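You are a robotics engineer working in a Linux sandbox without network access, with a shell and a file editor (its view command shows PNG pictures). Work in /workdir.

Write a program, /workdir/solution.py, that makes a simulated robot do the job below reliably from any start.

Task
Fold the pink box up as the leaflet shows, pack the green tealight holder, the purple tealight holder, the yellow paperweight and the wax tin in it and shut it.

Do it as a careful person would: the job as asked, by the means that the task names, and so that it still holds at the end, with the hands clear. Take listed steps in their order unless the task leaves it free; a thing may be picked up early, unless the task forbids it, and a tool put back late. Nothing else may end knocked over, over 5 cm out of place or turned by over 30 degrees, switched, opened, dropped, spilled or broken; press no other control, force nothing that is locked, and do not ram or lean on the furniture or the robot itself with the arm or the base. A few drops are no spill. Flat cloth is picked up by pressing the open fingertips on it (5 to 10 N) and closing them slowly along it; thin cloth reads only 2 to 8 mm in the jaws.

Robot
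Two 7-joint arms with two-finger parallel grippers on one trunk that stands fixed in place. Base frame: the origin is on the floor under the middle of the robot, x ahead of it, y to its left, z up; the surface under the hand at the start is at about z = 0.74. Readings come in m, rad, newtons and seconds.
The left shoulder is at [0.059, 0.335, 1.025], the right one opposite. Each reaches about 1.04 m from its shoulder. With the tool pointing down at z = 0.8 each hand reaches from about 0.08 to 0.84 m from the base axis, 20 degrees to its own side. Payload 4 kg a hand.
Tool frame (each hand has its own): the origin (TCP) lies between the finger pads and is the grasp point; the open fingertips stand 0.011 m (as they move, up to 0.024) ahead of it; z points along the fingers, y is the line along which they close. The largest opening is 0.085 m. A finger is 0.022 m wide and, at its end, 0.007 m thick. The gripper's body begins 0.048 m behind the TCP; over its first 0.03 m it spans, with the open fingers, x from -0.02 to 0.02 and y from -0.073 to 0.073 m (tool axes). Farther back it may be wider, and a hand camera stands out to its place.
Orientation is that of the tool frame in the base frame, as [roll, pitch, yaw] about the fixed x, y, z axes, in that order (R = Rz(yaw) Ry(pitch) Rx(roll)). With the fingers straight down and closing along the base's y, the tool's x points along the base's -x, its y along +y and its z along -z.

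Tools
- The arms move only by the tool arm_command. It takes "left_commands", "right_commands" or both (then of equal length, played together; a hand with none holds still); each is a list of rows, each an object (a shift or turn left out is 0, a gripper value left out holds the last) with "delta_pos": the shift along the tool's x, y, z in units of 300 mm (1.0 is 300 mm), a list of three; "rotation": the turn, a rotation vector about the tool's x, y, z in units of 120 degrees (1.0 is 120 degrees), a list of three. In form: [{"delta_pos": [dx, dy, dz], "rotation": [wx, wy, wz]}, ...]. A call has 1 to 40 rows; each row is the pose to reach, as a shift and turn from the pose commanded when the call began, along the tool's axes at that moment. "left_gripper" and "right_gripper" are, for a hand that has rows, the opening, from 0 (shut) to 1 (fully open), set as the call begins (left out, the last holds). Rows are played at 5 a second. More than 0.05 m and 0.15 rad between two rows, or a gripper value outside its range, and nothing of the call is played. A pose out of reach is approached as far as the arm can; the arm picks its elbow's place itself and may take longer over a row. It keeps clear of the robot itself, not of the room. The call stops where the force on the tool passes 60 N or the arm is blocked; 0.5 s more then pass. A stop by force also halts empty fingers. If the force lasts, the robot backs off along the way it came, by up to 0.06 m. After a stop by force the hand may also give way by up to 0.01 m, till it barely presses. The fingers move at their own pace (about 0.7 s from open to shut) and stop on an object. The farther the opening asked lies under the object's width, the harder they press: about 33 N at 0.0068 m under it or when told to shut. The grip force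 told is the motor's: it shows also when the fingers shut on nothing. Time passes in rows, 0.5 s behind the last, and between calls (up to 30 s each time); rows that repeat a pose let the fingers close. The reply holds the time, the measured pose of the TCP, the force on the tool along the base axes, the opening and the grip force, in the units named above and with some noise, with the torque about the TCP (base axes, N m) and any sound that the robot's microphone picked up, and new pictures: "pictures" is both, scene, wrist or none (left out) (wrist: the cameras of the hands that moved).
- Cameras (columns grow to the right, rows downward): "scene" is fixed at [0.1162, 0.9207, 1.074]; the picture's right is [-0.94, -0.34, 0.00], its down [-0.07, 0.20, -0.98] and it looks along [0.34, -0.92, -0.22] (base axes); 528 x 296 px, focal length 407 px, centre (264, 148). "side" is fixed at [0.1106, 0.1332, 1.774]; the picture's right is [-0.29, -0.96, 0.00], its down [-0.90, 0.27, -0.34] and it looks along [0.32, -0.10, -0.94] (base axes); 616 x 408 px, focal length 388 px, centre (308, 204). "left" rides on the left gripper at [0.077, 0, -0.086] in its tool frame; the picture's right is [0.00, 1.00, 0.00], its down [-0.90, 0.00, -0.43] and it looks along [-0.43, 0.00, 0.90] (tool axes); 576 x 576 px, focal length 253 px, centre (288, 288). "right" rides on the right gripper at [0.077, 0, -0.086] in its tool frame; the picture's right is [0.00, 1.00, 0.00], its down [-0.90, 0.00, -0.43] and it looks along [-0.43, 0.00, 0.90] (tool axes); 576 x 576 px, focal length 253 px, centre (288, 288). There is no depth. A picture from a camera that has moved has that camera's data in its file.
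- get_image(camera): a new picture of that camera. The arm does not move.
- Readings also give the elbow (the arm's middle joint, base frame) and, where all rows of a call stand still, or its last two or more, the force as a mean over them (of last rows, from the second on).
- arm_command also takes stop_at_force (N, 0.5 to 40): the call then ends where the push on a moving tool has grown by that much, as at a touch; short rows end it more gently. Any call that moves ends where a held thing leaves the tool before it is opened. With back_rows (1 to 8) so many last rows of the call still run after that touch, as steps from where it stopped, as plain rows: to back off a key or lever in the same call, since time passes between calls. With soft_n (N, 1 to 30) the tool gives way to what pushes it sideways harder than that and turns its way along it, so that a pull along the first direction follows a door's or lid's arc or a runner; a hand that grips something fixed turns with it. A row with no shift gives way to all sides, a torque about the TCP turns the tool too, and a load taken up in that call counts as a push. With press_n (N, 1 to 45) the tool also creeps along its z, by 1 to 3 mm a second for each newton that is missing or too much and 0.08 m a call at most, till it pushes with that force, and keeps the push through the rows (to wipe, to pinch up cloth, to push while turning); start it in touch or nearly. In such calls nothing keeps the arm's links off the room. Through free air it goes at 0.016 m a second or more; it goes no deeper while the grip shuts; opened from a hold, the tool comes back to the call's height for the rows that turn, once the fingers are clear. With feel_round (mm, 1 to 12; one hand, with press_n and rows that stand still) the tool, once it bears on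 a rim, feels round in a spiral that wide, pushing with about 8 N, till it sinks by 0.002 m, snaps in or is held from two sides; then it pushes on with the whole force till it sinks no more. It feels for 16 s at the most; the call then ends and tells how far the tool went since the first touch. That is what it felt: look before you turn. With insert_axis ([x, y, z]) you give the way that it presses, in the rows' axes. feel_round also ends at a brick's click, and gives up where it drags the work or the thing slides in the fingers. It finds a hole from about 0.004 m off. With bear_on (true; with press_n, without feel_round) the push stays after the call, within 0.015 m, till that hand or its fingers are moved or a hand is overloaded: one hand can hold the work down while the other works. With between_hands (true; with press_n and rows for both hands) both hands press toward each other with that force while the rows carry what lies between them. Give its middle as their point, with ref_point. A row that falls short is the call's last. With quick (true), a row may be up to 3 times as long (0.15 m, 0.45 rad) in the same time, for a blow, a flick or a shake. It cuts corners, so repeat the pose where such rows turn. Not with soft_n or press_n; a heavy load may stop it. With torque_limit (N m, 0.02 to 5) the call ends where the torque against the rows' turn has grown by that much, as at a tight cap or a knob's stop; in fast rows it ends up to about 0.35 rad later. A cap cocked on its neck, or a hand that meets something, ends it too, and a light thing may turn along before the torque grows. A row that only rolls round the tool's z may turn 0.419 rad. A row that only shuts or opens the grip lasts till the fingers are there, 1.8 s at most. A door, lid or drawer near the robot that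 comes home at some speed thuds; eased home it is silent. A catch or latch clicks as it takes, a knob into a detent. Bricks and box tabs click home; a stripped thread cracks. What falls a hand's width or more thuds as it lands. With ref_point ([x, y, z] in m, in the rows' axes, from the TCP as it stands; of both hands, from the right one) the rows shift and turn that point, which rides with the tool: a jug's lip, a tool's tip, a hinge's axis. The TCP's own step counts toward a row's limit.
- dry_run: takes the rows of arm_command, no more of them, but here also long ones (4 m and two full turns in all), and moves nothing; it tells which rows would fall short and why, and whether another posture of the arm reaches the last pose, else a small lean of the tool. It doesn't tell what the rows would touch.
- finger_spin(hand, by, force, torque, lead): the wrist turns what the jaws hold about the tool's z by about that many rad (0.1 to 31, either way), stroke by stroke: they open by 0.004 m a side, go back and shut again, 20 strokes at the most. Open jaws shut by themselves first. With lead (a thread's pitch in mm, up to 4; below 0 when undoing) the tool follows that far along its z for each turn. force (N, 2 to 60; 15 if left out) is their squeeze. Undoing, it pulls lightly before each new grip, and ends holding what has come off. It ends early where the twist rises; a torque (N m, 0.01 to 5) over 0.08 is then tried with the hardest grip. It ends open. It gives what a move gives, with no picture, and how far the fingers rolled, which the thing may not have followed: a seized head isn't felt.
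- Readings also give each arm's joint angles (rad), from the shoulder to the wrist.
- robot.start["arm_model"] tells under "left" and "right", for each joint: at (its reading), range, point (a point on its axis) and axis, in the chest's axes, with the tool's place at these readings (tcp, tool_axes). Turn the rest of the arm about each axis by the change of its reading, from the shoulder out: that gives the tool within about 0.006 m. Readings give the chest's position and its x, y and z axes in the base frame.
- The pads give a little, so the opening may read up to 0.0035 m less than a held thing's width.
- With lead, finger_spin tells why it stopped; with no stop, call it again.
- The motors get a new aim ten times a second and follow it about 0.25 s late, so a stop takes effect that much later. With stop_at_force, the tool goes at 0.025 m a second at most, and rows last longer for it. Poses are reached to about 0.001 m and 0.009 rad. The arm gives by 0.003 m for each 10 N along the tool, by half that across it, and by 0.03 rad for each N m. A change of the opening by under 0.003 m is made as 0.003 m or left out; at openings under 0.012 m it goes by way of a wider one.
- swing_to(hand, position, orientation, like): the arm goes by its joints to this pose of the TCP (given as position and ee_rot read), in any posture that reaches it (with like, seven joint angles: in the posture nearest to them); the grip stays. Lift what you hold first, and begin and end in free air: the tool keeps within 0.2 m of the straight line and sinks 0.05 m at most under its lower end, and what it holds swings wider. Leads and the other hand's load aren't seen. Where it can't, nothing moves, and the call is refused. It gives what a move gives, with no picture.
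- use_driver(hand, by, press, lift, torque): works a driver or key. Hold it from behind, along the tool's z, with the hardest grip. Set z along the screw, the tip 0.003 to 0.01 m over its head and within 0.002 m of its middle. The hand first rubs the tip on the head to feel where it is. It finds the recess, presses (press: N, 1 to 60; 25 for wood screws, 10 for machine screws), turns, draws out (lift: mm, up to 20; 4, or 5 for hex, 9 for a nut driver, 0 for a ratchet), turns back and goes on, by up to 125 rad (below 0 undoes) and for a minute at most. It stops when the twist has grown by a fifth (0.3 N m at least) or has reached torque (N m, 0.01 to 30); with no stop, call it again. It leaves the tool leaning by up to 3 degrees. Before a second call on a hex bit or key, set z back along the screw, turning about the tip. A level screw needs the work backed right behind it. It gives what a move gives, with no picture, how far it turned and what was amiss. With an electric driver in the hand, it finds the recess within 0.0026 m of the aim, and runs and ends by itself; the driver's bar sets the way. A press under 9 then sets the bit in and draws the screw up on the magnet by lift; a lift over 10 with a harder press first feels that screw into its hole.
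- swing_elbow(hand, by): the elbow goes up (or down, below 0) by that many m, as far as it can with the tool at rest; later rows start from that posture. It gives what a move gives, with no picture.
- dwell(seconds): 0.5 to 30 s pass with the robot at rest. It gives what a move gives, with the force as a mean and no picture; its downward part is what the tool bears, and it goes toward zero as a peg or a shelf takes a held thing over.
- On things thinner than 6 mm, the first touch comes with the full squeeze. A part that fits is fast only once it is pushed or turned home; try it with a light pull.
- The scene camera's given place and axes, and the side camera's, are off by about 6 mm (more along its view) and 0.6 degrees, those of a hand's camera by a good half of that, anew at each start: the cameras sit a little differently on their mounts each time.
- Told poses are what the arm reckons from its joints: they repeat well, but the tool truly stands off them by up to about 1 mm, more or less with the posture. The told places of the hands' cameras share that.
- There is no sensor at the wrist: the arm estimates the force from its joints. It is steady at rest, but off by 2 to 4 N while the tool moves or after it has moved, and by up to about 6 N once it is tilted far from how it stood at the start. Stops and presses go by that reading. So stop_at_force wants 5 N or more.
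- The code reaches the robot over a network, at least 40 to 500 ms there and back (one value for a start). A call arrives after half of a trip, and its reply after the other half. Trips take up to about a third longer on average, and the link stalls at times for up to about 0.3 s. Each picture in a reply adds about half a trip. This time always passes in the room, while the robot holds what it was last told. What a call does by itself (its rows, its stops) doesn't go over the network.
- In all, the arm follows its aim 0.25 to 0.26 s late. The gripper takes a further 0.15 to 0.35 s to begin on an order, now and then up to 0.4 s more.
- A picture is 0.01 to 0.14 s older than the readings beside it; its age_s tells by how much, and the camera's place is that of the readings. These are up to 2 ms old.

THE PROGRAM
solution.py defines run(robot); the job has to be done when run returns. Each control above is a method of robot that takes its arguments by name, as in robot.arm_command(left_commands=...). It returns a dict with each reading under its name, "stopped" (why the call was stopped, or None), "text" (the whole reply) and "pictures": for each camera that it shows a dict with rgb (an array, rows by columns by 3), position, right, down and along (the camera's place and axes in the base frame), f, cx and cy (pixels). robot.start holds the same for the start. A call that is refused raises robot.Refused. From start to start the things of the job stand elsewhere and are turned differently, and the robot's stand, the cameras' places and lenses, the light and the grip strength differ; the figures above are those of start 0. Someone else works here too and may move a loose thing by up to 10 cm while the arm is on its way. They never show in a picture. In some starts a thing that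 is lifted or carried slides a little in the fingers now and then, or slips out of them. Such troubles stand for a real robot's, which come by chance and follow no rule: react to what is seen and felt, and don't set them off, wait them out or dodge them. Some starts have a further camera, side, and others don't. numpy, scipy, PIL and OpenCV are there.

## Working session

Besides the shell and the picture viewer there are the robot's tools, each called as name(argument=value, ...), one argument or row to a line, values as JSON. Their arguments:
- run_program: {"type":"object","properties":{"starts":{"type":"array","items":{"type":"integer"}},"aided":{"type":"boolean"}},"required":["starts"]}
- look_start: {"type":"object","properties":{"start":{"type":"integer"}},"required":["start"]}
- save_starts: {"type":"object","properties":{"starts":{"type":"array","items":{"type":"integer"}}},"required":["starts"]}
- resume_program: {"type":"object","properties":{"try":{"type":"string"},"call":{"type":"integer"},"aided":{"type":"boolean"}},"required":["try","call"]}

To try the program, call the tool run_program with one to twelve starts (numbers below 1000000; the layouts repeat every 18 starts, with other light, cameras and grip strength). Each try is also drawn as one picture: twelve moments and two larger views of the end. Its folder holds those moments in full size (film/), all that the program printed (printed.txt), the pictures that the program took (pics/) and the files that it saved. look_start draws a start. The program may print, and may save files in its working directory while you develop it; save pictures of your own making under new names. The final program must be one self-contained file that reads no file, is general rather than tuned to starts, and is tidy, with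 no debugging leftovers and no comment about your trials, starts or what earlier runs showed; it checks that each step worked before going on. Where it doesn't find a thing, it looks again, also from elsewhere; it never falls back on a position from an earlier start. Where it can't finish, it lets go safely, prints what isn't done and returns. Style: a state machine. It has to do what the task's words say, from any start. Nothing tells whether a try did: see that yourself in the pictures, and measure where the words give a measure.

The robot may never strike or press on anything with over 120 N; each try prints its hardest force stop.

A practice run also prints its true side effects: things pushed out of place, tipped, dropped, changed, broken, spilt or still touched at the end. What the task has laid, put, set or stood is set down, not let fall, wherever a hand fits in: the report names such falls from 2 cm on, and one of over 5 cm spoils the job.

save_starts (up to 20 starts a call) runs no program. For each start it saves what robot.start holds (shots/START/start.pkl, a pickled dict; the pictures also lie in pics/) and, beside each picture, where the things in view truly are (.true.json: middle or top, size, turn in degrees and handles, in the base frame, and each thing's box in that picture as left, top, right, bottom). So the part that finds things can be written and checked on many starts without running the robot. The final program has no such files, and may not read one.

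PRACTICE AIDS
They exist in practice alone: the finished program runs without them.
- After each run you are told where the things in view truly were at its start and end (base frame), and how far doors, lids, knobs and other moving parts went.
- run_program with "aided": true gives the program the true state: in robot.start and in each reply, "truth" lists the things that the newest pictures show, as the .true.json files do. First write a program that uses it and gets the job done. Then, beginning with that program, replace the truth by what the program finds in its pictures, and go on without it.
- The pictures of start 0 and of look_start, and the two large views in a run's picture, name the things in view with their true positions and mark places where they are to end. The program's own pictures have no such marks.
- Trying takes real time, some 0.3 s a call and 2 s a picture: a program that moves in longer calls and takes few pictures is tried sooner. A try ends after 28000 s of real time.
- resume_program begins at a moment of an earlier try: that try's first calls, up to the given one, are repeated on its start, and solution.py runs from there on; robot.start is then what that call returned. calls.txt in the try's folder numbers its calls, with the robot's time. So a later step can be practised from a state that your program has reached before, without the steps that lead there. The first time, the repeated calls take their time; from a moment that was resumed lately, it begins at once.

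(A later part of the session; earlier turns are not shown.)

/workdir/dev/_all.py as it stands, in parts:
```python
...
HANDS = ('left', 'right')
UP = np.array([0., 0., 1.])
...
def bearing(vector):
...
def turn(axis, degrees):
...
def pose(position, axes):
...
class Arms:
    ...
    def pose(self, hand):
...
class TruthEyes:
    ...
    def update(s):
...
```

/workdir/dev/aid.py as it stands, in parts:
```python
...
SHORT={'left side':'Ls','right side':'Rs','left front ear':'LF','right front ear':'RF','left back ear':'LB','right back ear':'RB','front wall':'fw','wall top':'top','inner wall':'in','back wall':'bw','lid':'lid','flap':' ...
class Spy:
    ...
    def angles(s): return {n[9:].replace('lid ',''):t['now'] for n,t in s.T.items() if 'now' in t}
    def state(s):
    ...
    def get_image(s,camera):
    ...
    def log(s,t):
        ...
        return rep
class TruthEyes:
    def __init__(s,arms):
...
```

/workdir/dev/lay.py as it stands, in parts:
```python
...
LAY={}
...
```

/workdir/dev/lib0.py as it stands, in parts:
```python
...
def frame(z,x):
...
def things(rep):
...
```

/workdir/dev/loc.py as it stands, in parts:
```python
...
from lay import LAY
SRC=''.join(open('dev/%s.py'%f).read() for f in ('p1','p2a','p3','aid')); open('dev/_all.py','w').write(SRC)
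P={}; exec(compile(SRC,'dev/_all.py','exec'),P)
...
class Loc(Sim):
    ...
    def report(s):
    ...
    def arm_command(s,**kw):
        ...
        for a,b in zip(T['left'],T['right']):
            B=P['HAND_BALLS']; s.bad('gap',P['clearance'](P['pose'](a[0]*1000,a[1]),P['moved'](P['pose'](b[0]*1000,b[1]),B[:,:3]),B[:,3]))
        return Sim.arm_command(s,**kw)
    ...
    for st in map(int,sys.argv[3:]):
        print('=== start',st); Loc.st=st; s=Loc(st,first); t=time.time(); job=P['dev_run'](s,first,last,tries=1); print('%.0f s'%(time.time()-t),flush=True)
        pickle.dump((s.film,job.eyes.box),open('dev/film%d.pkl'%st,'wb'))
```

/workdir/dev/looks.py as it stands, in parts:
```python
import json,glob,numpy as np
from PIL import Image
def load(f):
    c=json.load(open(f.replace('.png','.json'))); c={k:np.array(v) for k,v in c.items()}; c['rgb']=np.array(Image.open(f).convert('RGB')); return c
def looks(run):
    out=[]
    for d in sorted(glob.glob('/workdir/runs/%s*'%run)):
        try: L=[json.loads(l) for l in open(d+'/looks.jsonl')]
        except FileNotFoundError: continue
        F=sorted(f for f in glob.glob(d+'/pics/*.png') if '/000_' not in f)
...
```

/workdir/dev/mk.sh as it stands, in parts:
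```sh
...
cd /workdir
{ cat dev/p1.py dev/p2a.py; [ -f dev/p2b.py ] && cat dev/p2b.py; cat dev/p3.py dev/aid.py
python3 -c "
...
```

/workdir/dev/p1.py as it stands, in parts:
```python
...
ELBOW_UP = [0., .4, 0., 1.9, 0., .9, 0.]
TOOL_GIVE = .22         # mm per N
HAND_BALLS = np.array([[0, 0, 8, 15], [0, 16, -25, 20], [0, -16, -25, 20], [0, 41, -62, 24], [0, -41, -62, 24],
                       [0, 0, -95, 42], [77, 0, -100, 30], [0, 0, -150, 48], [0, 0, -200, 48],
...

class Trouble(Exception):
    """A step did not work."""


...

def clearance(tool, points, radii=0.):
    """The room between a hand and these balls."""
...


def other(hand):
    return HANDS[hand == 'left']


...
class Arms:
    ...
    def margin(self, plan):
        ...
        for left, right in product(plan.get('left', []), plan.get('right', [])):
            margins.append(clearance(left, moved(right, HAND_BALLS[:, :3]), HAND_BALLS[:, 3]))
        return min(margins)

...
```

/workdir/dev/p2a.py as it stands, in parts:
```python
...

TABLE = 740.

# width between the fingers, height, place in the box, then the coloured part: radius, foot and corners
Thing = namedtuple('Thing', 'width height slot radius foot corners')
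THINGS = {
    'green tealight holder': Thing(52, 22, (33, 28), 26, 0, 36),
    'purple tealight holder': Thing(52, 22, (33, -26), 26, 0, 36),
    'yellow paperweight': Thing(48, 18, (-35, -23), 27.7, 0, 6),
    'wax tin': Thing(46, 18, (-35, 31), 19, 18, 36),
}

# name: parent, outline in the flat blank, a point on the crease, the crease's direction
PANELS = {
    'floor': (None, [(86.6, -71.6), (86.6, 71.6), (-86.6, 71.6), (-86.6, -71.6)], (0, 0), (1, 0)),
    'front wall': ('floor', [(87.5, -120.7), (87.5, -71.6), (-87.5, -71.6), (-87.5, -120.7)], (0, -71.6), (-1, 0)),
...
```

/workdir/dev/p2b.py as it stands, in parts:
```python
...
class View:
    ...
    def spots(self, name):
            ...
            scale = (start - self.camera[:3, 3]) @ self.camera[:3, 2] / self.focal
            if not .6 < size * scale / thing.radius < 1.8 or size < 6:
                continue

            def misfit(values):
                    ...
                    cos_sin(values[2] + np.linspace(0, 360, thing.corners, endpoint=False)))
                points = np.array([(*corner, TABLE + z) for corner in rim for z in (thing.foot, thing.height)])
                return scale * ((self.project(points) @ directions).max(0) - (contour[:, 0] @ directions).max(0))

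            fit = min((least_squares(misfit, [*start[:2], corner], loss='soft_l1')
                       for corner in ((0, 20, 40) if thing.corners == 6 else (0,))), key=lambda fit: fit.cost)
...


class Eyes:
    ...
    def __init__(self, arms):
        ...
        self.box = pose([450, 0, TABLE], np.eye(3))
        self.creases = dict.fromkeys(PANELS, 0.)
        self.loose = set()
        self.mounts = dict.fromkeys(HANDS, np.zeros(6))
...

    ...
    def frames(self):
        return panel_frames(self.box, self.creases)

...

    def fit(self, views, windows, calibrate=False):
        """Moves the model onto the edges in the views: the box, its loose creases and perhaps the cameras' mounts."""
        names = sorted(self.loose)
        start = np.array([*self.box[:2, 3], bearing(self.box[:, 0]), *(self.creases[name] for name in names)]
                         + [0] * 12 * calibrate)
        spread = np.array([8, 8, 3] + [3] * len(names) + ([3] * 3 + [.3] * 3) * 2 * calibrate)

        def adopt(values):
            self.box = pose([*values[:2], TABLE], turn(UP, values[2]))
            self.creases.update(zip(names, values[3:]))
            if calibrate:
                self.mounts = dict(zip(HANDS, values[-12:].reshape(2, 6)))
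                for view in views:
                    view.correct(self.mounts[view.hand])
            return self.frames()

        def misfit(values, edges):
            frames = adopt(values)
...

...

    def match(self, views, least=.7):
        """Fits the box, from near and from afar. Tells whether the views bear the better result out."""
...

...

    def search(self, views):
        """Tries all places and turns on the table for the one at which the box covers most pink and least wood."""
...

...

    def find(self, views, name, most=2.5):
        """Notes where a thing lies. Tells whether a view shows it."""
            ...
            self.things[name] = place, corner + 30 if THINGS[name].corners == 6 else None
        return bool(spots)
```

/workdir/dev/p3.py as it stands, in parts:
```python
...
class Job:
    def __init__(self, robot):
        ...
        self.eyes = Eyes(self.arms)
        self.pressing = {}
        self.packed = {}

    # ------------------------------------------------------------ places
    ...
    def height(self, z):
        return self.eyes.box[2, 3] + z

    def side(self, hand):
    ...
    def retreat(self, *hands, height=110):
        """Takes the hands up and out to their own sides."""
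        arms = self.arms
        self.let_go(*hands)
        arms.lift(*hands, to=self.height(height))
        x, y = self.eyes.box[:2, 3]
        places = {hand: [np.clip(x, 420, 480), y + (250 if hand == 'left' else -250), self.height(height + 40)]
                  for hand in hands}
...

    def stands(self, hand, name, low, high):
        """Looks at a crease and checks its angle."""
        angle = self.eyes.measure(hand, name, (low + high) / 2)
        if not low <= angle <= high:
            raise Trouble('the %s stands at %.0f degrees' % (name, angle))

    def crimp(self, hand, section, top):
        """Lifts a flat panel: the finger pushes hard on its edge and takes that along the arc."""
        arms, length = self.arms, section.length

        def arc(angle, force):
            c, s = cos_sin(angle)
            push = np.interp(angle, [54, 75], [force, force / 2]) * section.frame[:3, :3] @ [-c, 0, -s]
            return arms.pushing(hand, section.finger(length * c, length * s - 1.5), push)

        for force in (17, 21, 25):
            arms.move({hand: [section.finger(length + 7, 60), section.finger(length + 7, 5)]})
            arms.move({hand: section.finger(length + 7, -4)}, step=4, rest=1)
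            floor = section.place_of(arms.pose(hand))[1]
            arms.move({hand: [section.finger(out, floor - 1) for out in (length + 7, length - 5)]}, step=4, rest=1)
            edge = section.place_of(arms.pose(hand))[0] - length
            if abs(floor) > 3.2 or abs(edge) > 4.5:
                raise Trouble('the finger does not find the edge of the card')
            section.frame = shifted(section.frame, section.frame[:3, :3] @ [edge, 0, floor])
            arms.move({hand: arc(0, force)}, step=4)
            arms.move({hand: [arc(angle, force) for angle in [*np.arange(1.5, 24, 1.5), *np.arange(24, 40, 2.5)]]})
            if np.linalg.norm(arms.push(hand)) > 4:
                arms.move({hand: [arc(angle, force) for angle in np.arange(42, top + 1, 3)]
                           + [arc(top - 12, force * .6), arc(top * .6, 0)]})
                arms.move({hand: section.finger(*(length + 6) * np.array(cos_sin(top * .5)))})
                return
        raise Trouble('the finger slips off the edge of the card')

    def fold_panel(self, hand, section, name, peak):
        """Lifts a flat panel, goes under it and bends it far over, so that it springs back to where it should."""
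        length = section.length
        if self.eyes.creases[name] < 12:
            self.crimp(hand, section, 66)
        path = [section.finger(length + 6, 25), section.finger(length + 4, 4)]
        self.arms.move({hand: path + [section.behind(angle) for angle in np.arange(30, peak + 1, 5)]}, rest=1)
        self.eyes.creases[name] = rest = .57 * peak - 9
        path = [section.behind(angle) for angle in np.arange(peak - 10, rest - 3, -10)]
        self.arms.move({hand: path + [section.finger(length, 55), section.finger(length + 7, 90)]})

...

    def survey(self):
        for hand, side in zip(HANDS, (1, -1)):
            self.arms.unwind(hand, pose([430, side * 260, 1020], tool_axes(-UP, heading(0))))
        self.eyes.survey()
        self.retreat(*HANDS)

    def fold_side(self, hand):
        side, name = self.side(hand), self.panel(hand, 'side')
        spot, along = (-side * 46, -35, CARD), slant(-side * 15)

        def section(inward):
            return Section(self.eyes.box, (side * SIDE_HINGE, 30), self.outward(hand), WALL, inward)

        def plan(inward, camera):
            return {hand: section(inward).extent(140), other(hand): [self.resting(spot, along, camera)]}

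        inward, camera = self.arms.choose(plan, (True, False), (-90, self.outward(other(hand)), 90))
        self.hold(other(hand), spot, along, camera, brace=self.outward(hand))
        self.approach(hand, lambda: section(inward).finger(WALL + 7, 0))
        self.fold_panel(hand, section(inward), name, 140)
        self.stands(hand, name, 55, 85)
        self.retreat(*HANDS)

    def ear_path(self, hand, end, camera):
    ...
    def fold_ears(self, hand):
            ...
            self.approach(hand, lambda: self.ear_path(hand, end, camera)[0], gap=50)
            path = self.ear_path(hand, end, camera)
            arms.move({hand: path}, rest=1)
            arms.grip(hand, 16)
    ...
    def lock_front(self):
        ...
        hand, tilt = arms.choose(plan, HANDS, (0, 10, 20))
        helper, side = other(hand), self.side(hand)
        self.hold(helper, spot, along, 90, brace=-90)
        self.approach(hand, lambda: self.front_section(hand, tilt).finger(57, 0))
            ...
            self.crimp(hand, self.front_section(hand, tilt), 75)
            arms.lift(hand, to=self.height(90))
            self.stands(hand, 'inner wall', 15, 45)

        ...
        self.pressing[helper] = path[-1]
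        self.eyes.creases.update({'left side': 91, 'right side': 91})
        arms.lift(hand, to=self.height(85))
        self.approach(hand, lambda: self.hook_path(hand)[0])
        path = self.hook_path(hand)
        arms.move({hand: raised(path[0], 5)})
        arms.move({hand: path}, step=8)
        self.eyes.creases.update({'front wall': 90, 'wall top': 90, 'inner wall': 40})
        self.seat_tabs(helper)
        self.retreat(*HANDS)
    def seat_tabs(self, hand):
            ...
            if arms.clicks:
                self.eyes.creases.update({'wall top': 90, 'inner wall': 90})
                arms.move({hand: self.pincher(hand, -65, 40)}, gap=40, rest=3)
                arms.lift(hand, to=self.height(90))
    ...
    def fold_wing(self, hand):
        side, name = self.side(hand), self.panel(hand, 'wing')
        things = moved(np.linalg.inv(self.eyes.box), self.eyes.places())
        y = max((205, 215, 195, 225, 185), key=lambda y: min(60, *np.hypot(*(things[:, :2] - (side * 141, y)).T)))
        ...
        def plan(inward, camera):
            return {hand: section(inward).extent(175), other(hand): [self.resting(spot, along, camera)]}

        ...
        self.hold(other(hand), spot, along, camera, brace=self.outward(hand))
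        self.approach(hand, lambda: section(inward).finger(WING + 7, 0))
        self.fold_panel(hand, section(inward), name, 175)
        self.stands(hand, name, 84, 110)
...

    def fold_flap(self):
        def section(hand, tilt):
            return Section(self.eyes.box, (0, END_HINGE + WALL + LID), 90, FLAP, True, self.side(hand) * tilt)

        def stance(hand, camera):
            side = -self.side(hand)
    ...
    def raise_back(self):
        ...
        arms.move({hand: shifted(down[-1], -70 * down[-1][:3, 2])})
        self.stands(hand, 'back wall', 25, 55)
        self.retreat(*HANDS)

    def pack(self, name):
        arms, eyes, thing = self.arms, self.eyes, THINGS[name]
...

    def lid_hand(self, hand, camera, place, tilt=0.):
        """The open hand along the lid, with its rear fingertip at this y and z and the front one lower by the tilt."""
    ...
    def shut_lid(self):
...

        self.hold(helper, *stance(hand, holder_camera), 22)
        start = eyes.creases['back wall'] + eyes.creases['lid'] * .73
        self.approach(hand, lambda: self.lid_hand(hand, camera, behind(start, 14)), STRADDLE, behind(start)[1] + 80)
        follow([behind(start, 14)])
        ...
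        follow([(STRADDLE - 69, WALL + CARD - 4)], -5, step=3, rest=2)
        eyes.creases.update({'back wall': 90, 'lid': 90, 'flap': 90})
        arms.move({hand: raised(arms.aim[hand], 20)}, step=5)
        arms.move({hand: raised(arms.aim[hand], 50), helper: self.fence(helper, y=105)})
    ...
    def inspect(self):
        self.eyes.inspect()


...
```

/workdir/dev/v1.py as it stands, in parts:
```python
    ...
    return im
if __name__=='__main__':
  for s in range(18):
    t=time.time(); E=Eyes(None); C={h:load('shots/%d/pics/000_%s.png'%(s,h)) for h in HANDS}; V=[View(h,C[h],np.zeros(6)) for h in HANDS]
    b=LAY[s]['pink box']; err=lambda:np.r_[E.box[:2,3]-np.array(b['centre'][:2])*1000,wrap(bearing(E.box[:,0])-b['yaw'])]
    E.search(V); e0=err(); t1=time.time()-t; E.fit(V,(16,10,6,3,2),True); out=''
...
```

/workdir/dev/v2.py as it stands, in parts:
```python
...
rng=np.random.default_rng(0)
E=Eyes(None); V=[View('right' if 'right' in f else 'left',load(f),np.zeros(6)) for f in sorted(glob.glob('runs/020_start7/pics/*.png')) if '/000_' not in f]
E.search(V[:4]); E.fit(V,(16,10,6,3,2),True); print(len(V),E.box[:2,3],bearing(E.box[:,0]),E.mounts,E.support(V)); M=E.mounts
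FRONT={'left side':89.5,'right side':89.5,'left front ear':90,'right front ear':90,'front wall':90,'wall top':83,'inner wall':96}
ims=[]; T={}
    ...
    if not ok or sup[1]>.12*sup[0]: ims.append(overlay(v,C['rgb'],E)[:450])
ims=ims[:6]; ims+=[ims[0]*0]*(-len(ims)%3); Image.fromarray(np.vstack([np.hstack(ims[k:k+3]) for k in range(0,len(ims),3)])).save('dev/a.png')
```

```bash
cd /workdir && cat > dev/v3.py <<'E'
from v1 import *
import pickle
FRONT={'left side':89.5,'right side':89.5,'left front ear':90,'right front ear':90,'front wall':90,'wall top':83,'inner wall':96}
M={'left': np.array([-2.3, 2.7, -0.1, 0. , 0.4, -0.7]), 'right': np.array([ 0.6, 1.1, 4.6, 0.1, -0.4, -0.8])}
def free(v,E,m):
    for w in (12,6,3,2):
        v.correct(m); F=E.frames(); r,px,n,_=v.edges(F,w); P=placed(F,r)
        def res(m): v.correct(m); return np.r_[((v.project(P)-px)*n).sum(1),m/[30,30,30,5,5,5]]
        s=least_squares(res,m,loss='soft_l1',f_scale=.5); m=s.x
    return m,np.median(abs(s.fun)),np.sqrt(np.diag(np.linalg.inv(s.jac.T@s.jac)))*.4
np.set_printoptions(precision=2,formatter={'float':lambda x:'%5.1f'%x})
rows=[]
E=Eyes(None); E.box=pose([427,36,740],turn(UP,-102.6))
for f in sorted(glob.glob('runs/020_start7/pics/*.png')):
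    if 'left' in f or 'right' in f:
        h='right' if 'right' in f else 'left'; v=View(h,load(f),M[h]); rows.append((h,f[-13:-4],v.told,*free(v,E,M[h])))
T={}
for run in ('031','036'):
  for l in looks(run):
    T.update(l['truth']); b=l['truth'].get('pink box')
    if not b or (l['n']<3 and run!='031') or (run=='036' and l['n']<50): continue
    A={n[9:].replace('lid ',''):t['now'] for n,t in T.items() if 'now' in t}; E=Eyes(None); E.creases.update(A)
    if A.get('front wall',0)>80: E.creases.update(FRONT)
    E.box=pose([*(np.array(b['centre'][:2])*1000),740],turn(UP,-102.6)); h=l['cam']; v=View(h,load(l['file']),M[h]); rows.append((h,run+'_%d'%l['n'],v.told,*free(v,E,M[h])))
for h,n,told,m,r,sd in sorted(rows,key=lambda r:r[0]):
    if sd[:3].max()<1.2: print(h[0],'%9s'%n,'at',np.int32(told[:3,3]),'az%4.0f'%bearing(-told[:,1]),m[:3],np.round(m[3:],2).tolist(),'world',told[:3,:3]@m[:3],'%.2f'%r)
E
python3 dev/v3.py
```

```text
l /000_left at [ 399  261 1111] az-180 [ -1.4   1.5  -2.4] [0.01, 0.4, -0.31] world [  0.3  -1.4   2.8] 0.20
l /002_left at [ 320   40 1025] az-180 [ -0.1   2.2  -0.6] [-0.03, 0.21, -0.39] world [  1.7  -0.1   1.5] 0.15
l /004_left at [ 486  -55 1056] az -90 [  0.0   4.4   0.4] [0.16, 0.21, -0.47] world [ -0.0   4.2   1.5] 0.20
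l /005_left at [ 649    0 1025] az  -0 [ -1.5   3.3   0.3] [0.06, 0.13, -0.48] world [ -3.1   1.5   1.2] 0.22
l /007_left at [674  -4 935] az  -0 [ -0.7   3.1   0.4] [-0.08, -0.08, -0.58] world [ -3.0   0.8   1.0] 0.24
l     031_1 at [ 400  261 1111] az-180 [ -1.5   1.1  -2.7] [-0.05, 0.42, -0.28] world [ -0.2  -1.5   2.9] 0.18
l    031_22 at [473 103 939] az-103 [  1.6   5.7  -0.3] [0.73, 0.5, -0.94] world [ -0.4   5.3   2.8] 0.22
l    031_27 at [427 176 917] az  76 [ -2.1   2.9  -0.2] [-0.04, 0.69, -0.94] world [ -2.6  -1.5   2.1] 0.19
l    031_48 at [448 171 917] az  77 [ -0.9   3.2  -0.3] [-0.02, 0.26, -0.5] world [ -1.4  -2.0   2.3] 0.15
l    031_77 at [440 190 937] az -13 [  0.8   4.1   4.3] [-0.1, 0.66, -0.38] world [ -5.6   0.5  -2.1] 0.18
l    031_83 at [428 124 944] az -13 [ -1.0   5.4   2.3] [0.32, 0.73, -0.38] world [ -5.5   2.4   0.2] 0.25
l    031_85 at [632 145 937] az -13 [ -2.2   2.3   2.3] [-0.12, 0.65, -0.03] world [ -2.4   2.8  -1.1] 0.27
l    031_91 at [613  81 944] az -13 [ -1.3   2.4  -0.4] [-0.3, 0.18, -0.49] world [ -1.7   1.7   1.4] 0.32
l    031_96 at [535  10 928] az -13 [  0.2   2.8  -0.8] [-0.01, 0.23, -0.51] world [ -1.9   0.3   2.3] 0.29
l    036_55 at [462  27 941] az -13 [  0.3   3.3  -0.3] [0.1, 0.13, -0.05] world [ -2.8   0.4   1.7] 0.16
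l    036_60 at [425  36 959] az -13 [  0.4   3.5  -0.3] [0.07, 0.1, -0.12] world [ -3.0   0.3   1.7] 0.23
l    036_69 at [644 210 940] az  77 [ -7.0   8.5  -1.9] [1.34, 1.56, 0.12] world [ -8.4  -5.1   5.4] 0.38
l    036_80 at [643 210 940] az  77 [  0.0   3.7  -0.7] [0.44, 0.04, -0.03] world [ -0.6  -3.0   2.2] 0.19
l    036_85 at [558 129 924] az  69 [ -0.4   1.5  -0.5] [-0.05, 0.09, -0.4] world [ -0.8  -0.8   1.2] 0.42
l   036_107 at [535 126 915] az  65 [ -0.0   1.9  -0.9] [-0.05, 0.07, -0.34] world [ -0.7  -0.7   1.8] 0.41
r 000_right at [ 440 -171 1118] az-180 [  3.9   4.2   4.9] [0.22, -0.3, -0.5] world [  5.9   3.9  -2.6] 0.19
r 011_right at [ 321   41 1025] az-180 [  0.7   1.5   4.6] [0.18, -0.09, -0.43] world [  3.4   0.7  -3.5] 0.18
r 012_right at [ 486   97 1056] az  90 [ -1.6   0.9   4.2] [0.39, -0.26, -0.46] world [ -1.6  -2.6  -3.4] 0.20
r 014_right at [ 650    0 1026] az   0 [ -4.6   2.7   6.1] [0.02, -0.32, -0.49] world [ -5.1   4.6  -4.3] 0.23
r     031_2 at [ 440 -171 1119] az-180 [  3.5   4.2   5.2] [0.22, -0.24, -0.48] world [  6.1   3.5  -2.9] 0.20
r     031_6 at [302  -9 937] az 160 [  1.4   1.7   4.6] [0.31, -0.24, -0.49] world [  3.9   1.4  -3.0] 0.18
r    031_43 at [438 -48 939] az  76 [ -0.7   3.8   4.7] [1.12, -0.05, -0.5] world [ -2.0  -5.2  -2.6] 0.20
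r    031_53 at [223 -76 936] az 167 [ -5.5  11.8  -0.5] [1.38, 0.3, -0.61] world [  8.9  -7.7   5.5] 0.24
r    031_59 at [240 -12 943] az 167 [ -1.4   0.4   5.6] [-0.22, 0.23, -0.27] world [  2.4  -2.0  -4.9] 0.27
r    031_61 at [ 413 -120  936] az 167 [  1.0   6.5   7.5] [0.59, 0.41, -0.64] world [  9.1  -1.1  -3.9] 0.22
r    031_67 at [425 -54 944] az 167 [  1.4   2.6   5.0] [0.07, 0.07, -0.59] world [  4.7   0.4  -3.4] 0.16
r    031_72 at [327 -14 936] az 160 [ -1.3   1.1   5.2] [0.24, 0.25, -0.17] world [  3.1  -0.9  -4.5] 0.17
r   031_111 at [177  91 939] az 167 [ -1.2   1.2   5.2] [-0.03, -0.29, -0.58] world [  2.9  -1.9  -4.2] 0.20
r    036_64 at [450 -22 921] az 159 [  2.0   1.2   4.4] [0.17, -0.19, -0.08] world [  4.1   1.5  -2.4] 0.24
r    036_91 at [ 544 -217  939] az-103 [ -1.7   5.7   7.2] [0.08, -0.03, -0.64] world [  3.5   7.7  -4.1] 0.24
r   036_102 at [ 545 -217  940] az-103 [ -0.6   3.7   7.1] [-0.22, -0.26, -0.19] world [  2.0   6.1  -4.9] 0.31
r   036_114 at [617 -39 939] az 162 [  0.6   3.8   6.4] [1.16, 0.18, 0.15] world [  6.3  -0.1  -3.9] 0.21
r   036_125 at [618 -39 940] az 162 [  6.5   4.2   8.2] [1.83, 0.92, -1.09] world [  8.8   5.5  -4.3] 0.24
```

```bash
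cd /workdir && cat dev/out_a.txt dev/out_b.txt | grep -E "===|ik=|q7=|gap=|q6=|TROUBLE|F[0-9]|Error|^15" | sed -E 's/(Ls|Rs|LF|RF|LB|RB|fw|top|in|Lw|Rw)=[0-9]+ //g' | cut -c1-170
```

```text
=== start 0
3 #72 t=113  ik=-63@89
12 pack the purple tealight holder #261 TROUBLE the purple tealight holder does not lie in the box bw=38 flap=55 [1.0584, 0.3526, 0.7415] 105.1 0 ik=-698@385 q7=7@391 q6=
=== start 1
15 #326 t=476  
=== start 2
1 #27 t=45  q6=4@14
15 #326 t=518  
=== start 3
5 #145 t=229 [0.4418, 0.0152, 0.7415] -94.6 0 q6=2@197
10 #237 t=389 bw=38 flap=54 [0.371, 0.0188, 0.7415] -93.7 0 q6=-15@362
15 #334 t=520  
=== start 10
9 #218 t=350  ik=-2@313 q7=0@313
15 #334 t=510  
=== start 11
15 #334 t=492  
=== start 12
1 fold up one side #17 TROUBLE the finger does not find the edge of the card  [0.563, -0.0317, 0.7415] -43.6 0 
=== start 13
15 #334 t=512  
=== start 14
15 #333 t=484  
```

```bash
cd /workdir && cat > dev/v4.py <<'E'
from v1 import *
def crop(f,name,P,h='left'):
    C=load(f); v=View(h,C,np.zeros(6)); u=v.project(np.array(P)*1000)
    if not(25<u[0]<551 and 25<u[1]<340): return None
    sp=[x for x in v.spots(name) if np.linalg.norm(x[1][:2]-np.array(P[:2])*1000)<25]; r=int(45*253/((np.array(P)*1000-v.camera[:3,3])@v.camera[:3,2]))
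    g=lambda a:cv2.resize(cv2.getRectSubPix(a,(2*r,2*r),tuple(map(float,np.round(u)+.5))),(100,100),interpolation=cv2.INTER_NEAREST)
    a=g(C['rgb']); m=g(np.uint8(v.colours[name])*255); b=a.copy(); b[m>0]=255,0,0; e=sp[0][0] if sp else 9
    cv2.putText(b,'%.1f'%e,(0,10),0,.4,(0,0,0)); return e,np.vstack([a,b])
if __name__=='__main__':
    rows=[]
    for n in list(THINGS)[:3]:
        R=[crop('shots/%d/pics/000_%s.png'%(s,h),n,LAY[s][n]['centre']) for s in range(18) for h in HANDS]; R=sorted([r for r in R if r],key=lambda r:-r[0]); print(n,np.round([r[0] for r in R],1))
        rows.append(np.hstack([r[1] for r in R[:12]]))
    Image.fromarray(np.vstack(rows)).save('dev/a.png')
E
python3 dev/v4.py
```

```text
green tealight holder [8.2 2.8 2.3 1.8 1.7 1.6 1.6 1.5 1.  0.8 0.7 0.7 0.5 0.4 0.3 0.3 0.3]
purple tealight holder [6.  4.  3.5 3.5 3.4 2.8 2.2 1.8 1.8 1.1 1.1 1.  1.  0.8 0.5 0.4 0.3]
yellow paperweight [1.9 1.6 1.5 1.4 1.3 1.3 1.2 1.2 1.2 1.1 1.  1.  1.  0.9 0.9 0.8 0.7 0.7 0.6 0.6]
```

View /workdir/dev/a.png

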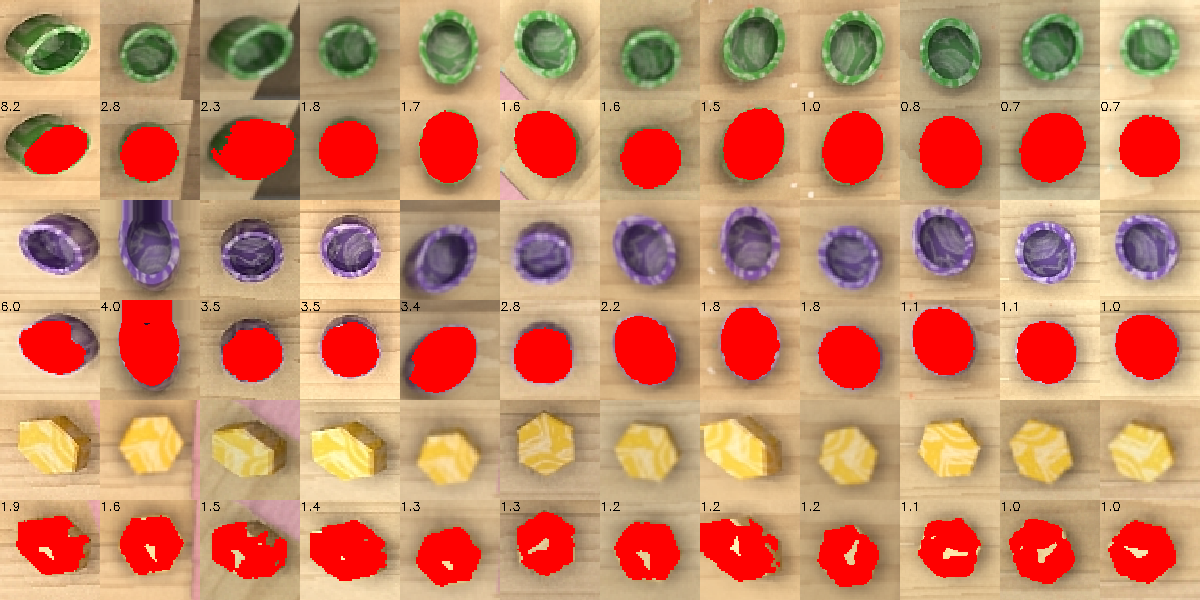

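```bash
cd /workdir && python3 - <<'E'
def edit(f,*pairs):
    s=open(f).read()
    for a,b in pairs:
        if isinstance(a,tuple): i=s.index(a[0]); j=s.index(a[1],i) if a[1] else len(s); s=s[:i]+b+s[j:]
        else: assert s.count(a)==1,(s.count(a),a); s=s.replace(a,b)
    open(f,'w').write(s)
open('dev/ed.py','w').write('''def edit(f,*pairs):
    f='/workdir/dev/%s.py'%f; s=open(f).read()
    for a,b in pairs:
        if isinstance(a,tuple): i=s.index(a[0]); j=s.index(a[1],i) if a[1] else len(s); s=s[:i]+b+s[j:]
        else: assert s.count(a)==1,(s.count(a),a); s=s.replace(a,b)
    open(f,'w').write(s)
''')
edit('dev/p2a.py',(("\nTABLE = 740.","# name: parent"),'''TABLE = 740.

# width between the fingers, height, place in the box, radius and corners of the coloured top
Thing = namedtuple('Thing', 'width height slot radius corners')
THINGS = {
    'green tealight holder': Thing(52, 22, (33, 28), 25.7, 36),
    'purple tealight holder': Thing(52, 22, (33, -26), 25.5, 36),
    'yellow paperweight': Thing(48, 18, (-35, -23), 27.2, 6),
    'wax tin': Thing(46, 18, (-35, 31), 19, 36),
}
LOCKED = {'left side': 89.5, 'right side': 89.5, 'left front ear': 90, 'right front ear': 90,
          'front wall': 90, 'wall top': 86, 'inner wall': 94}

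'''))
edit('dev/p2b.py',
('''                points = np.array([(*corner, TABLE + z) for corner in rim for z in (thing.foot, thing.height)])
''','''                foot = thing.height * (1 + np.sin(values[3])) / 2
                points = np.array([(*corner, TABLE + z) for corner in rim for z in (foot, thing.height)])
'''),
("[*start[:2], corner], loss='soft_l1')","[*start[:2], corner, 0], loss='soft_l1', ftol=1e-3)"),
("            if not .6 < size * scale / thing.radius < 1.8 or size < 6:\n","            if not .7 < size * scale / thing.radius < 1.8 or np.linalg.norm(start[:2] - (450, 0)) > 560:\n"),
("        self.creases = dict.fromkeys(PANELS, 0.)\n","        self.sag = np.eye(4)\n        self.creases = dict.fromkeys(PANELS, 0.)\n"),
("return panel_frames(self.box, self.creases)","return panel_frames(self.box @ self.sag, self.creases)"),
(("    def fit(self","        def misfit(values, edges)"),'''    def fit(self, views, windows, calibrate=False):
        """Moves the model onto the edges in the views: the box, its loose creases and perhaps the camera's mount."""
        names = sorted(self.loose)
        start = np.array([*self.box[:2, 3], bearing(self.box[:, 0]), 0, 0, 0,
                          *(self.creases[name] for name in names)] + [0] * 6 * calibrate)
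        spread = np.array([8, 8, 3, .5, .07, .07] + [3] * len(names) + [3, 3, 3, .3, .3, .3] * calibrate)

        def adopt(values):
            self.box = pose([*values[:2], TABLE], turn(UP, values[2]))
            self.sag = pose(values[3] * UP, Rotation.from_euler('xy', values[4:6], degrees=True).as_matrix())
            self.creases.update(zip(names, values[6:]))
            for view in views * calibrate:
                self.mounts[view.hand] = values[-6:]
                view.correct(values[-6:])
            return self.frames()

'''),
(("    def match(self","    def search(self"),'''    def match(self, views):
        """Fits the box, from near and from afar, and checks that the views bear the better result out."""
        results, before = [], (self.box, self.sag, dict(self.creases))
        for windows in ((6, 3, 2), (24, 16, 8, 4, 2)):
            self.box, self.creases = before[0], dict(before[2])
            self.fit(views, windows)
            results.append((*self.support(views, 2), self.box, self.sag, self.creases))
        found, missed, *after = max(results, key=lambda result: result[0] - result[1])
        good = found >= max(20, 3 * missed)
        self.box, self.sag, self.creases = after if good else before
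        if not good:
            raise Trouble('the box is not seen where it should be')

    def track(self, hand):
        view = self.look(hand)
        self.match([view])
        for name in THINGS:
            self.find([view], name, 1.2)

    def calibrate(self, views):
        """Finds the flat blank, and from views at several rolls of each wrist how the cameras sit on their mounts."""
        self.search(views[:2])
        for hand in HANDS:
            own = [view for view in views if view.hand == hand]
            self.fit(own, (16, 10, 6, 3, 2), calibrate=True)
            for view in own:
                found, missed = self.support([view])
                if found < max(40, 5 * missed):
                    raise Trouble('the flat box is not seen')

'''),
("    def find(self, views, name, most=2.5):","    def find(self, views, name, most=2.2):"),
("        return bool(spots)\n",'''        return bool(spots)

    def card_points(self):
        return placed(self.frames(), np.vstack([RIMS[::5, :4], FACES]))

    def thing_points(self, *but):
        """Points round the tops of the things."""
        return np.array([place + THINGS[name].width / 2 * heading(angle) + z * UP
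                         for name, (place, _) in self.things.items() if name not in but
                         for angle in range(0, 360, 20) for z in (8, THINGS[name].height)] + [-UP])

    def clutter(self, points):
        """The share of these points that no overview shows to lie in front of the bare table or the card."""
        return np.mean(sum(sample(view.bare | view.card, view.project(points)) for view in self.overviews) < .5)
'''))
edit('dev/p1.py',
(("HAND_BALLS = ","\n\nclass Trouble"),""),
("TOOL_GIVE = .22         # mm per N\n","TOOL_GIVE = .22         # mm per N\n"),
(("def clearance(","def other("),'''def hand_balls(gap=0.):
    """Middles and radii of balls that make up a hand, in the tool's frame."""
    side, tip = gap / 2, tip_ahead(gap)
    finger = [(5, side + 4, tip - 5, 6), (-5, side + 4, tip - 5, 6), (0, side + 4, tip - 18, 11),
              (0, side + 8, tip - 32, 13), (0, .8 * side + 16, tip - 49, 18), (0, 41 + side / 4, -62, 24)]
    return np.array([(x, sign * y, z, radius) for x, y, z, radius in finger for sign in (1, -1)] + [
        (0, 0, -95, 42), (77, 0, -100, 30), (0, 0, -150, 48), (0, 0, -200, 48), (0, 0, -250, 50), (0, 0, -300, 60)])


def clearance(tool, points, radii=0., gap=0.):
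    """The room between a hand and these balls."""
    balls = hand_balls(gap)
    distances = np.linalg.norm(moved(tool, balls[:, :3])[:, None] - points, axis=2)
    return np.min(distances - balls[:, 3:] - radii)


'''),
("moved(right, HAND_BALLS[:, :3]), HAND_BALLS[:, 3]))","moved(right, hand_balls()[:, :3]), hand_balls()[:, 3]))"))
edit('dev/loc.py',("B=P['HAND_BALLS']","B=P['hand_balls']()"),("('p1','p2a','p3','aid')","('p1','p2a','p2b','p3','aid')"))
edit('dev/p3.py',
("        self.packed = {}\n",""),
("        return self.eyes.box[2, 3] + z\n","        return TABLE + z\n"),
(("    def stands(","    def crimp("),'''    def stands(self, hand, name, low, high):
        """Looks at a crease and checks its angle."""
        self.arms.lift(hand, to=self.height(125))
        angle = self.eyes.measure([self.eyes.look(hand)], name)
        if not low <= angle <= high:
            raise Trouble('the %s stands at %.0f degrees' % (name, angle))

    def overview(self, x=470, y=150, roll=85):
        """Takes both hands high over the table, with the cameras so far outward, and looks."""
        arms = self.arms
        goals = {hand: pose([x, side * y, 1000], tool_axes(-UP, heading(side * roll)))
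                 for hand, side in zip(HANDS, (1, -1))}
        arms.lift(*HANDS, to=self.height(230))
        arms.move({hand: arms.straight(hand, goal) for hand, goal in goals.items()}, gap=0)
        views = [self.eyes.look(hand) for hand in HANDS]
        self.eyes.overviews = self.eyes.overviews[-6:] + views
        return views

    def take_stock(self):
        """Finds the box again from above, with the creases last worked on, and the things."""
        eyes, views = self.eyes, self.overview()
        for searching in (False, True):
            try:
                if searching:
                    eyes.search(views)
                    eyes.fit(views, (16, 10, 6, 3))
                for name in self.bent:
                    eyes.measure(views, name)
                eyes.match(views)
                break
            except Trouble:
                if searching:
                    raise
        for name in THINGS:
            eyes.find(views, name)

    def seek(self, name):
        """Looks for a thing from one place after the other."""
        for station in ((470, 150, 85), (400, 330, 0), (570, 280, 40), (380, 200, -85)):
            if self.eyes.find(self.overview(*station), name):
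                return
        raise Trouble('the %s is nowhere to be seen' % name)

    def room(self, section):
        """The room that the things leave to a finger at the edge of a panel."""
        return min(clearance(section.finger(section.length + 7, 0), self.eyes.thing_points()), 12)

'''),
("        for force in (17, 21, 25):\n","        if self.room(section) < 2:\n            raise Trouble('a thing lies where the finger has to go')\n        for force in (17, 21, 25):\n"),
("        length = section.length\n        if self.eyes.creases[name] < 12:\n","        length, self.bent = section.length, [name]\n        if self.eyes.creases[name] < 12:\n"),
("        self.eyes.creases[name] = rest = .57 * peak - 9\n        path = [section.behind(angle) for angle in np.arange(peak - 10, rest - 3, -10)]\n","        path = [section.behind(angle) for angle in np.arange(peak - 10, .57 * peak - 12, -10)]\n"),
("        self.pressing = {}\n","        self.pressing = {}\n        self.bent = []\n"),
(("    def survey(self)","        def plan(inward, camera)"),'''    def survey(self):
        for hand, side in zip(HANDS, (1, -1)):
            if not self.arms.unwind(hand, pose([430, side * 260, 1020], tool_axes(-UP, heading(side * 85)))):
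                raise Trouble('the %s hand does not get over the table' % hand)
        views = [view for roll in (85, 0, -85) for view in self.overview(roll=roll)]
        self.eyes.calibrate(views)
        for name in THINGS:
            if not self.eyes.find(views, name):
                self.seek(name)
        self.retreat(*HANDS)

    def fold_side(self, hand):
        side, name = self.side(hand), self.panel(hand, 'side')
        if self.eyes.creases[name] > 55:
            return

        def section(inward, y):
            return Section(self.eyes.box, (side * SIDE_HINGE, y), self.outward(hand), WALL, inward)

        y = max((30, 15, -30, 0, 45, -45, 55, -55), key=lambda y: self.room(section(True, y)))
        spot, along = (-side * 46, -35 if y >= 0 else 35, CARD), slant(-side * 15)

'''),
("{hand: section(inward).extent(140),","{hand: section(inward, y).extent(140),"),
("lambda: section(inward).finger(WALL + 7, 0))","lambda: section(inward, y).finger(WALL + 7, 0))"),
("self.fold_panel(hand, section(inward), name, 140)","self.fold_panel(hand, section(inward, y), name, 140)"),
("            path = self.ear_path(hand, end, camera)\n","            path, self.bent = self.ear_path(hand, end, camera), [name]\n"),
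("        helper, side = other(hand), self.side(hand)\n","        helper, side, self.bent = other(hand), self.side(hand), ['front wall', 'inner wall']\n"),
("            arms.lift(hand, to=self.height(90))\n            self.stands(hand, 'inner wall', 15, 45)","            self.stands(hand, 'inner wall', 15, 50)"),
("        self.eyes.creases.update({'left side': 91, 'right side': 91})\n        arms.lift(hand, to=self.height(85))\n        self.approach(hand, lambda: self.hook_path(hand)[0])\n        path = self.hook_path(hand)\n",
 "        path = self.hook_path(hand)\n        arms.travel(hand, raised(path[0], 85), self.height(85))\n"),
("        self.eyes.creases.update({'front wall': 90, 'wall top': 90, 'inner wall': 40})\n",""),
("                self.eyes.creases.update({'wall top': 90, 'inner wall': 90})\n","                self.eyes.settle(LOCKED)\n                self.bent = []\n"),
(("        things = moved(np.linalg.inv(self.eyes.box), self.eyes.places())","        def plan(inward, camera):\n            return {hand: section(inward).extent(175)"),'''        if self.eyes.creases[name] > 84:
            return

        def section(inward, y):
            return Section(self.eyes.box, (side * LID_HALF, y), self.outward(hand), WING, inward)

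        y = max((205, 215, 195, 224, 183), key=lambda y: self.room(section(True, y)))
        spot, along = (-side * 38, y - 50, CARD), slant(-side * 10, -12)

'''),
("{hand: section(inward).extent(175),","{hand: section(inward, y).extent(175),"),
("lambda: section(inward).finger(WING + 7, 0))","lambda: section(inward, y).finger(WING + 7, 0))"),
("self.fold_panel(hand, section(inward), name, 175)","self.fold_panel(hand, section(inward, y), name, 175)"),
("    def fold_flap(self):\n","    def fold_flap(self):\n        if self.eyes.creases['flap'] > 45:\n            return\n\n"),
("        arms = self.arms\n\n        def stance(hand, camera):\n            side = -self.side(hand)\n            return (side * 50, -20","        arms, self.bent = self.arms, ['back wall']\n        if self.eyes.creases['back wall'] > 22:\n            return\n\n        def stance(hand, camera):\n            side = -self.side(hand)\n            return (side * 50, -20"),
("        self.stands(hand, 'back wall', 25, 55)\n","        self.eyes.loose.add('lid')\n        self.stands(hand, 'back wall', 22, 55)\n"),
(("    def pack(self","    def lid_hand("),'''    def in_box(self, name):
        """A thing's place in the box frame."""
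        return moved(np.linalg.inv(self.eyes.box), self.eyes.things[name][0])[:2]

    def lies_well(self, name):
        return np.linalg.norm(self.in_box(name) - THINGS[name].slot) < 7

    def pack(self, name):
        arms, eyes, thing = self.arms, self.eyes, THINGS[name]
        self.bent = []
        if self.lies_well(name):
            return
        hand, tool = self.reach_for(name)
        arms.move({hand: tool}, step=12)
        arms.move({hand: tool}, gap=thing.width - 8, rest=5)
        trail = [tool]

        def carry(*path, step=25):
            if abs(arms.gap(hand) - thing.width) > 5 or arms.move({hand: list(path)}, step=step, carrying=True):
                raise Trouble('the %s is not between the fingers' % name)
            trail.extend(path)

        def over(x, y, z, camera):
            return self.at((x, y, z + GRIP), -UP, camera, thing.width)

        try:
            camera, = arms.choose(lambda c: {hand: [over(*thing.slot, z, c) for z in (0, 64)]}, (-90, 90))
            carry(*self.way_to_box(name, tool))
            carry(*arms.straight(hand, pose(trail[-1][:3, 3], over(0, 0, 0, camera)[:3, :3])))
            entry = thing.slot[0], thing.slot[1] + 5 * np.sign(thing.slot[1])
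            carry(raised(trail[-1], self.height(64) - trail[-1][2, 3] + tool[2, 3] - TABLE), over(*entry, 64, camera))
            eyes.match([eyes.look(hand)])
            carry(over(*entry, 64, camera), over(*entry, 34, camera))
            carry(over(*entry, CARD + 4, camera), over(*thing.slot, CARD + 3, camera), step=7)
            arms.move({hand: over(*thing.slot, CARD - 3, camera)}, step=3, rest=1)
        except Trouble:
            if arms.gap(hand) > thing.width - 5:
                arms.move({hand: trail[::-1]}, step=25)
            raise
        finally:
            arms.move({hand: arms.pose(hand)})
            arms.grip(hand, max(arms.gap(hand), thing.width) + 5)
        arms.lift(hand, to=self.height(110))
        if not eyes.find([eyes.look(hand)], name, 3.5) or not self.lies_well(name):
            raise Trouble('the %s does not lie in its place' % name)
        self.retreat(hand)

    def way_to_box(self, name, tool):
        """Low over the table and round the open lid to a place beside the box where the hand can turn."""
        x, y = self.in_box(name)
        if abs(x) < SIDE_HINGE and abs(y) < END_HINGE:
            return [raised(tool, 64)]
        places = [(x, y)] + [(np.sign(x) * max(abs(x), 200), y), (np.sign(x) * 185, min(y, 0))] * bool(y > -100)
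        return [shifted(tool, self.eyes.box[:3, :3] @ (*np.subtract(place, (x, y)), 36)) for place in places]

    def reach_for(self, name):
        """Brings the nearer hand over a thing, open and turned to fit. Returns the hand and the pose to grip at."""
        arms, eyes, thing = self.arms, self.eyes, THINGS[name]
        gap = thing.width + 18
        for _ in range(4):
            place, flats = eyes.things[name]
            hand = 'left' if place[1] > eyes.box[1, 3] else 'right'
            obstacles = np.vstack([eyes.card_points(), eyes.thing_points(name)])

            def grasp(azimuth):
                return fingertip(eyes.things[name][0] + GRIP * UP, -UP, heading(azimuth), thing.width)

            def merit(azimuth):
                tool = grasp(azimuth)
                outside = moved(tool, hand_balls(gap + 20)[:-3, :3] * (1.4, 1.1, 1))
                return (min(arms.margin({hand: [tool]}), clearance(tool, obstacles, gap=gap), 15)
                        - 30 * eyes.clutter(outside) - abs(wrap(azimuth - bearing(arms.aim[hand][:, 0]))) / 60)

            azimuth = max(np.arange(0, 360, 15) if flats is None else flats + 90 + np.arange(0, 360, 60), key=merit)
            arms.travel(hand, raised(grasp(azimuth), 68), self.height(75 if self.in_box(name)[1] < 0 else 150), gap)
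            if not eyes.find([eyes.look(hand)], name):
                arms.lift(hand, to=self.height(230))
                self.seek(name)
                continue
            found, flats = eyes.things[name]
            askew = 0 if flats is None else (flats + 120 - azimuth) % 60 - 30
            if np.linalg.norm(found - place) < 8 and abs(askew) < 10:
                arms.move({hand: [raised(grasp(azimuth + askew), z) for z in (45, 22)]})
                return hand, grasp(azimuth + askew)
        raise Trouble('the %s does not stay where it is' % name)

'''),
("        self.hold(helper, *stance(hand, holder_camera), 22)\n","        self.hold(helper, *stance(hand, holder_camera), 22)\n        self.bent = ['back wall', 'lid', 'flap']\n"),
("        eyes.creases.update({'back wall': 90, 'lid': 90, 'flap': 90})\n","        eyes.creases.update({'back wall': 89, 'lid': 92, 'flap': 88})\n"),
("        self.eyes.inspect()\n","""        eyes, views = self.eyes, self.overview()
        eyes.match(views)
        if eyes.creases['back wall'] < 84 or eyes.creases['back wall'] + eyes.measure(views, 'lid') < 176:
            raise Trouble('the lid is not shut')
"""))
edit('dev/aid.py',(("class TruthEyes:",None),'''class TruthEyes(Eyes):
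    def update(s):
        spy=s.arms.robot; T=spy.T
        if 'pink box' not in T: return
        b=T['pink box']; s.box=pose([b['centre'][0]*1000,b['centre'][1]*1000,740],turn(UP,b['yaw']))
        s.creases.update(spy.angles())
        for n in THINGS:
            if n in T: s.things[n]=(np.array([*T[n]['centre'][:2],.74])*1000,T[n]['yaw']+30 if 'yellow' in n else None)
    def look(s,hand): s.arms.robot.get_image(camera=hand)
    def match(s,views): s.update()
    calibrate=search=match
    def measure(s,views,name): s.update(); return s.creases[name]+(s.creases['wall top'] if name=='inner wall' else 0)
    def find(s,views,name,most=0): s.update(); return True
    def clutter(s,p): return 0
def watch(spy,job):
    """logs what the vision makes of each picture against the truth"""
    E=job.eyes
    def wrapf(name):
        f=getattr(E,name)
        def g(views,*a,**k):
            t=time.process_time()
            try: r=f(views,*a,**k); return r
            except Trouble as e: r='FAIL'; raise
            finally:
                b=spy.T.get('pink box'); out=''
                if name=='find':
                    if r and a[0] in spy.T: out='%s %s'%(a[0][:3],np.round(E.things[a[0]][0][:2]-np.array(spy.T[a[0]]['centre'][:2])*1000,1))
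                    elif len(a)<2 or a[1]>2: out='%s NOT FOUND'%a[0][:3]
                elif b:
                    A=spy.angles(); out='%s %s %.1f sup%s %s'%(r if r is not None else '',np.round((E.box[:2,3]-np.array(b['centre'][:2])*1000)@E.box[:2,:2],1),wrap(bearing(E.box[:,0])-b['yaw']),tuple(map(int,E.support(views,2))),' '.join('%s%+.0f'%(SHORT[n],E.creases[n]-A.get(n,0)) for n in SHORT if abs(E.creases[n]-A.get(n,0))>4))
                    if name=='calibrate': out+=' '+str({h:np.round(m,2).tolist() for h,m in E.mounts.items()})
                if out: spy.log('   V %s %s'%(name,out))
        setattr(E,name,g)
    for n in ('match','measure','find','calibrate'): wrapf(n)
def restore(spy,job,first,mounts):
    E=job.eyes; job.arms.clicks=int(first>5); E.mounts={h:np.array(m) for h,m in (mounts or E.mounts).items()}
    E.overviews=[E.look(h) for h in HANDS]; E.__class__,c=TruthEyes,E.__class__; E.update(); E.__class__=c
    E.loose={n for n,a in E.creases.items() if a>5}
    if first>5: E.settle(LOCKED)
def dev_run(robot,first=0,last=99,model=None,truth=False,tries=3,mounts=None,before=None):
    global Eyes
    if truth: Eyes=TruthEyes
    spy=Spy(robot,model); job=Job(spy); spy.job=job; local='logname' in vars(robot)
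    if not truth: watch(spy,job)
    if first: restore(spy,job,first,mounts)
    if before: before(job)
    for k,(title,action) in enumerate(STATES):
        if not first<=k<=last: continue
        for attempt in range(tries):
            try:
                if attempt and k: job.take_stock(); job.retreat(*HANDS)
                action(job); spy.log('   == %d done'%k)
                if local: print(k,'#%d t=%.0f'%(spy.n,job.arms.now['t']),spy.state() if k in (4,5,10,16) else '',robot.report())
                else: print('%d#%d'%(k,spy.n),end=' ')
                break
            except Trouble as t:
                spy.log('   == %d TROUBLE %s'%(k,t)); print(k,title,'#%d'%spy.n,'TROUBLE',t,spy.state(),robot.report() if local else ''); job.retreat(*HANDS)
        else: return job
    print(spy.state(),[(n[:3],np.round(moved(np.linalg.inv(job.eyes.box),np.array(spy.T[n]['centre'])*1000)).tolist(),spy.T[n]['tilt']) for n in THINGS if n in spy.T])
    return job
'''))
edit('dev/loc.py',("(s,first,last,tries=1)","(s,first,last,truth=True,tries=int(os.environ.get('TRIES',1)))"))
E
cat dev/out_a.txt dev/out_b.txt | grep -E "===|ik=|q7=|gap=|q6=|TROUBLE|F[0-9]|Error|^15" | sed -E 's/(Ls|Rs|LF|RF|LB|RB|fw|top|in|Lw|Rw)=[0-9]+ //g' | cut -c1-150 | tr '\n' '|' | sed 's/===/\n/g'; python3 dev/v4.py; pgrep -f loc.py
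```

```text
 start 0|3 #72 t=113  ik=-63@89|12 pack the purple tealight holder #261 TROUBLE the purple tealight holder does not lie in the box bw=38 flap=55 [1.0584, 0.3526, 0.7415] 105.1 0 ik=-|
 start 1|15 #326 t=476  |
 start 2|1 #27 t=45  q6=4@14|15 #326 t=518  |
 start 3|5 #145 t=229 [0.4418, 0.0152, 0.7415] -94.6 0 q6=2@197|10 #237 t=389 bw=38 flap=54 [0.371, 0.0188, 0.7415] -93.7 0 q6=-15@362|15 #334 t=520  |
 start 4|9 #218 t=351  ik=-26@338 q7=3@314|15 #334 t=515  |
 start 5|15 #334 t=507  |
 start 10|9 #218 t=350  ik=-2@313 q7=0@313|15 #334 t=510  |
 start 11|15 #334 t=492  |
 start 12|1 fold up one side #17 TROUBLE the finger does not find the edge of the card  [0.563, -0.0317, 0.7415] -43.6 0 |
 start 13|15 #334 t=512  |
 start 14|15 #333 t=484  |
 start 15|3 #73 t=120  ik=-93@103 q7=6@106|8 #200 t=316  ik=-138@278|12 #277 t=429  ik=-70@408|15 #338 t=508  ik=-78@476|
 start 16|2 #48 t=80  q6=4@46|5 #145 t=217 [0.3797, -0.0164, 0.7415] -78.5 0 q6=3@184|15 #325 t=487  |green tealight holder [1.2 1.1 0.9 0.7 0.7 0.6 0.5 0.5 0.5 0.5 0.4 0.4 0.4 0.4 0.3 0.3 0.3]
purple tealight holder [1.7 1.3 0.9 0.7 0.7 0.6 0.6 0.5 0.5 0.4 0.4 0.3 0.3 0.3 0.3 0.3 0.2]
yellow paperweight [1.  0.8 0.8 0.8 0.8 0.8 0.8 0.7 0.7 0.7 0.6 0.6 0.6 0.6 0.6 0.6 0.6 0.5 0.5 0.5]
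6073
6080
```

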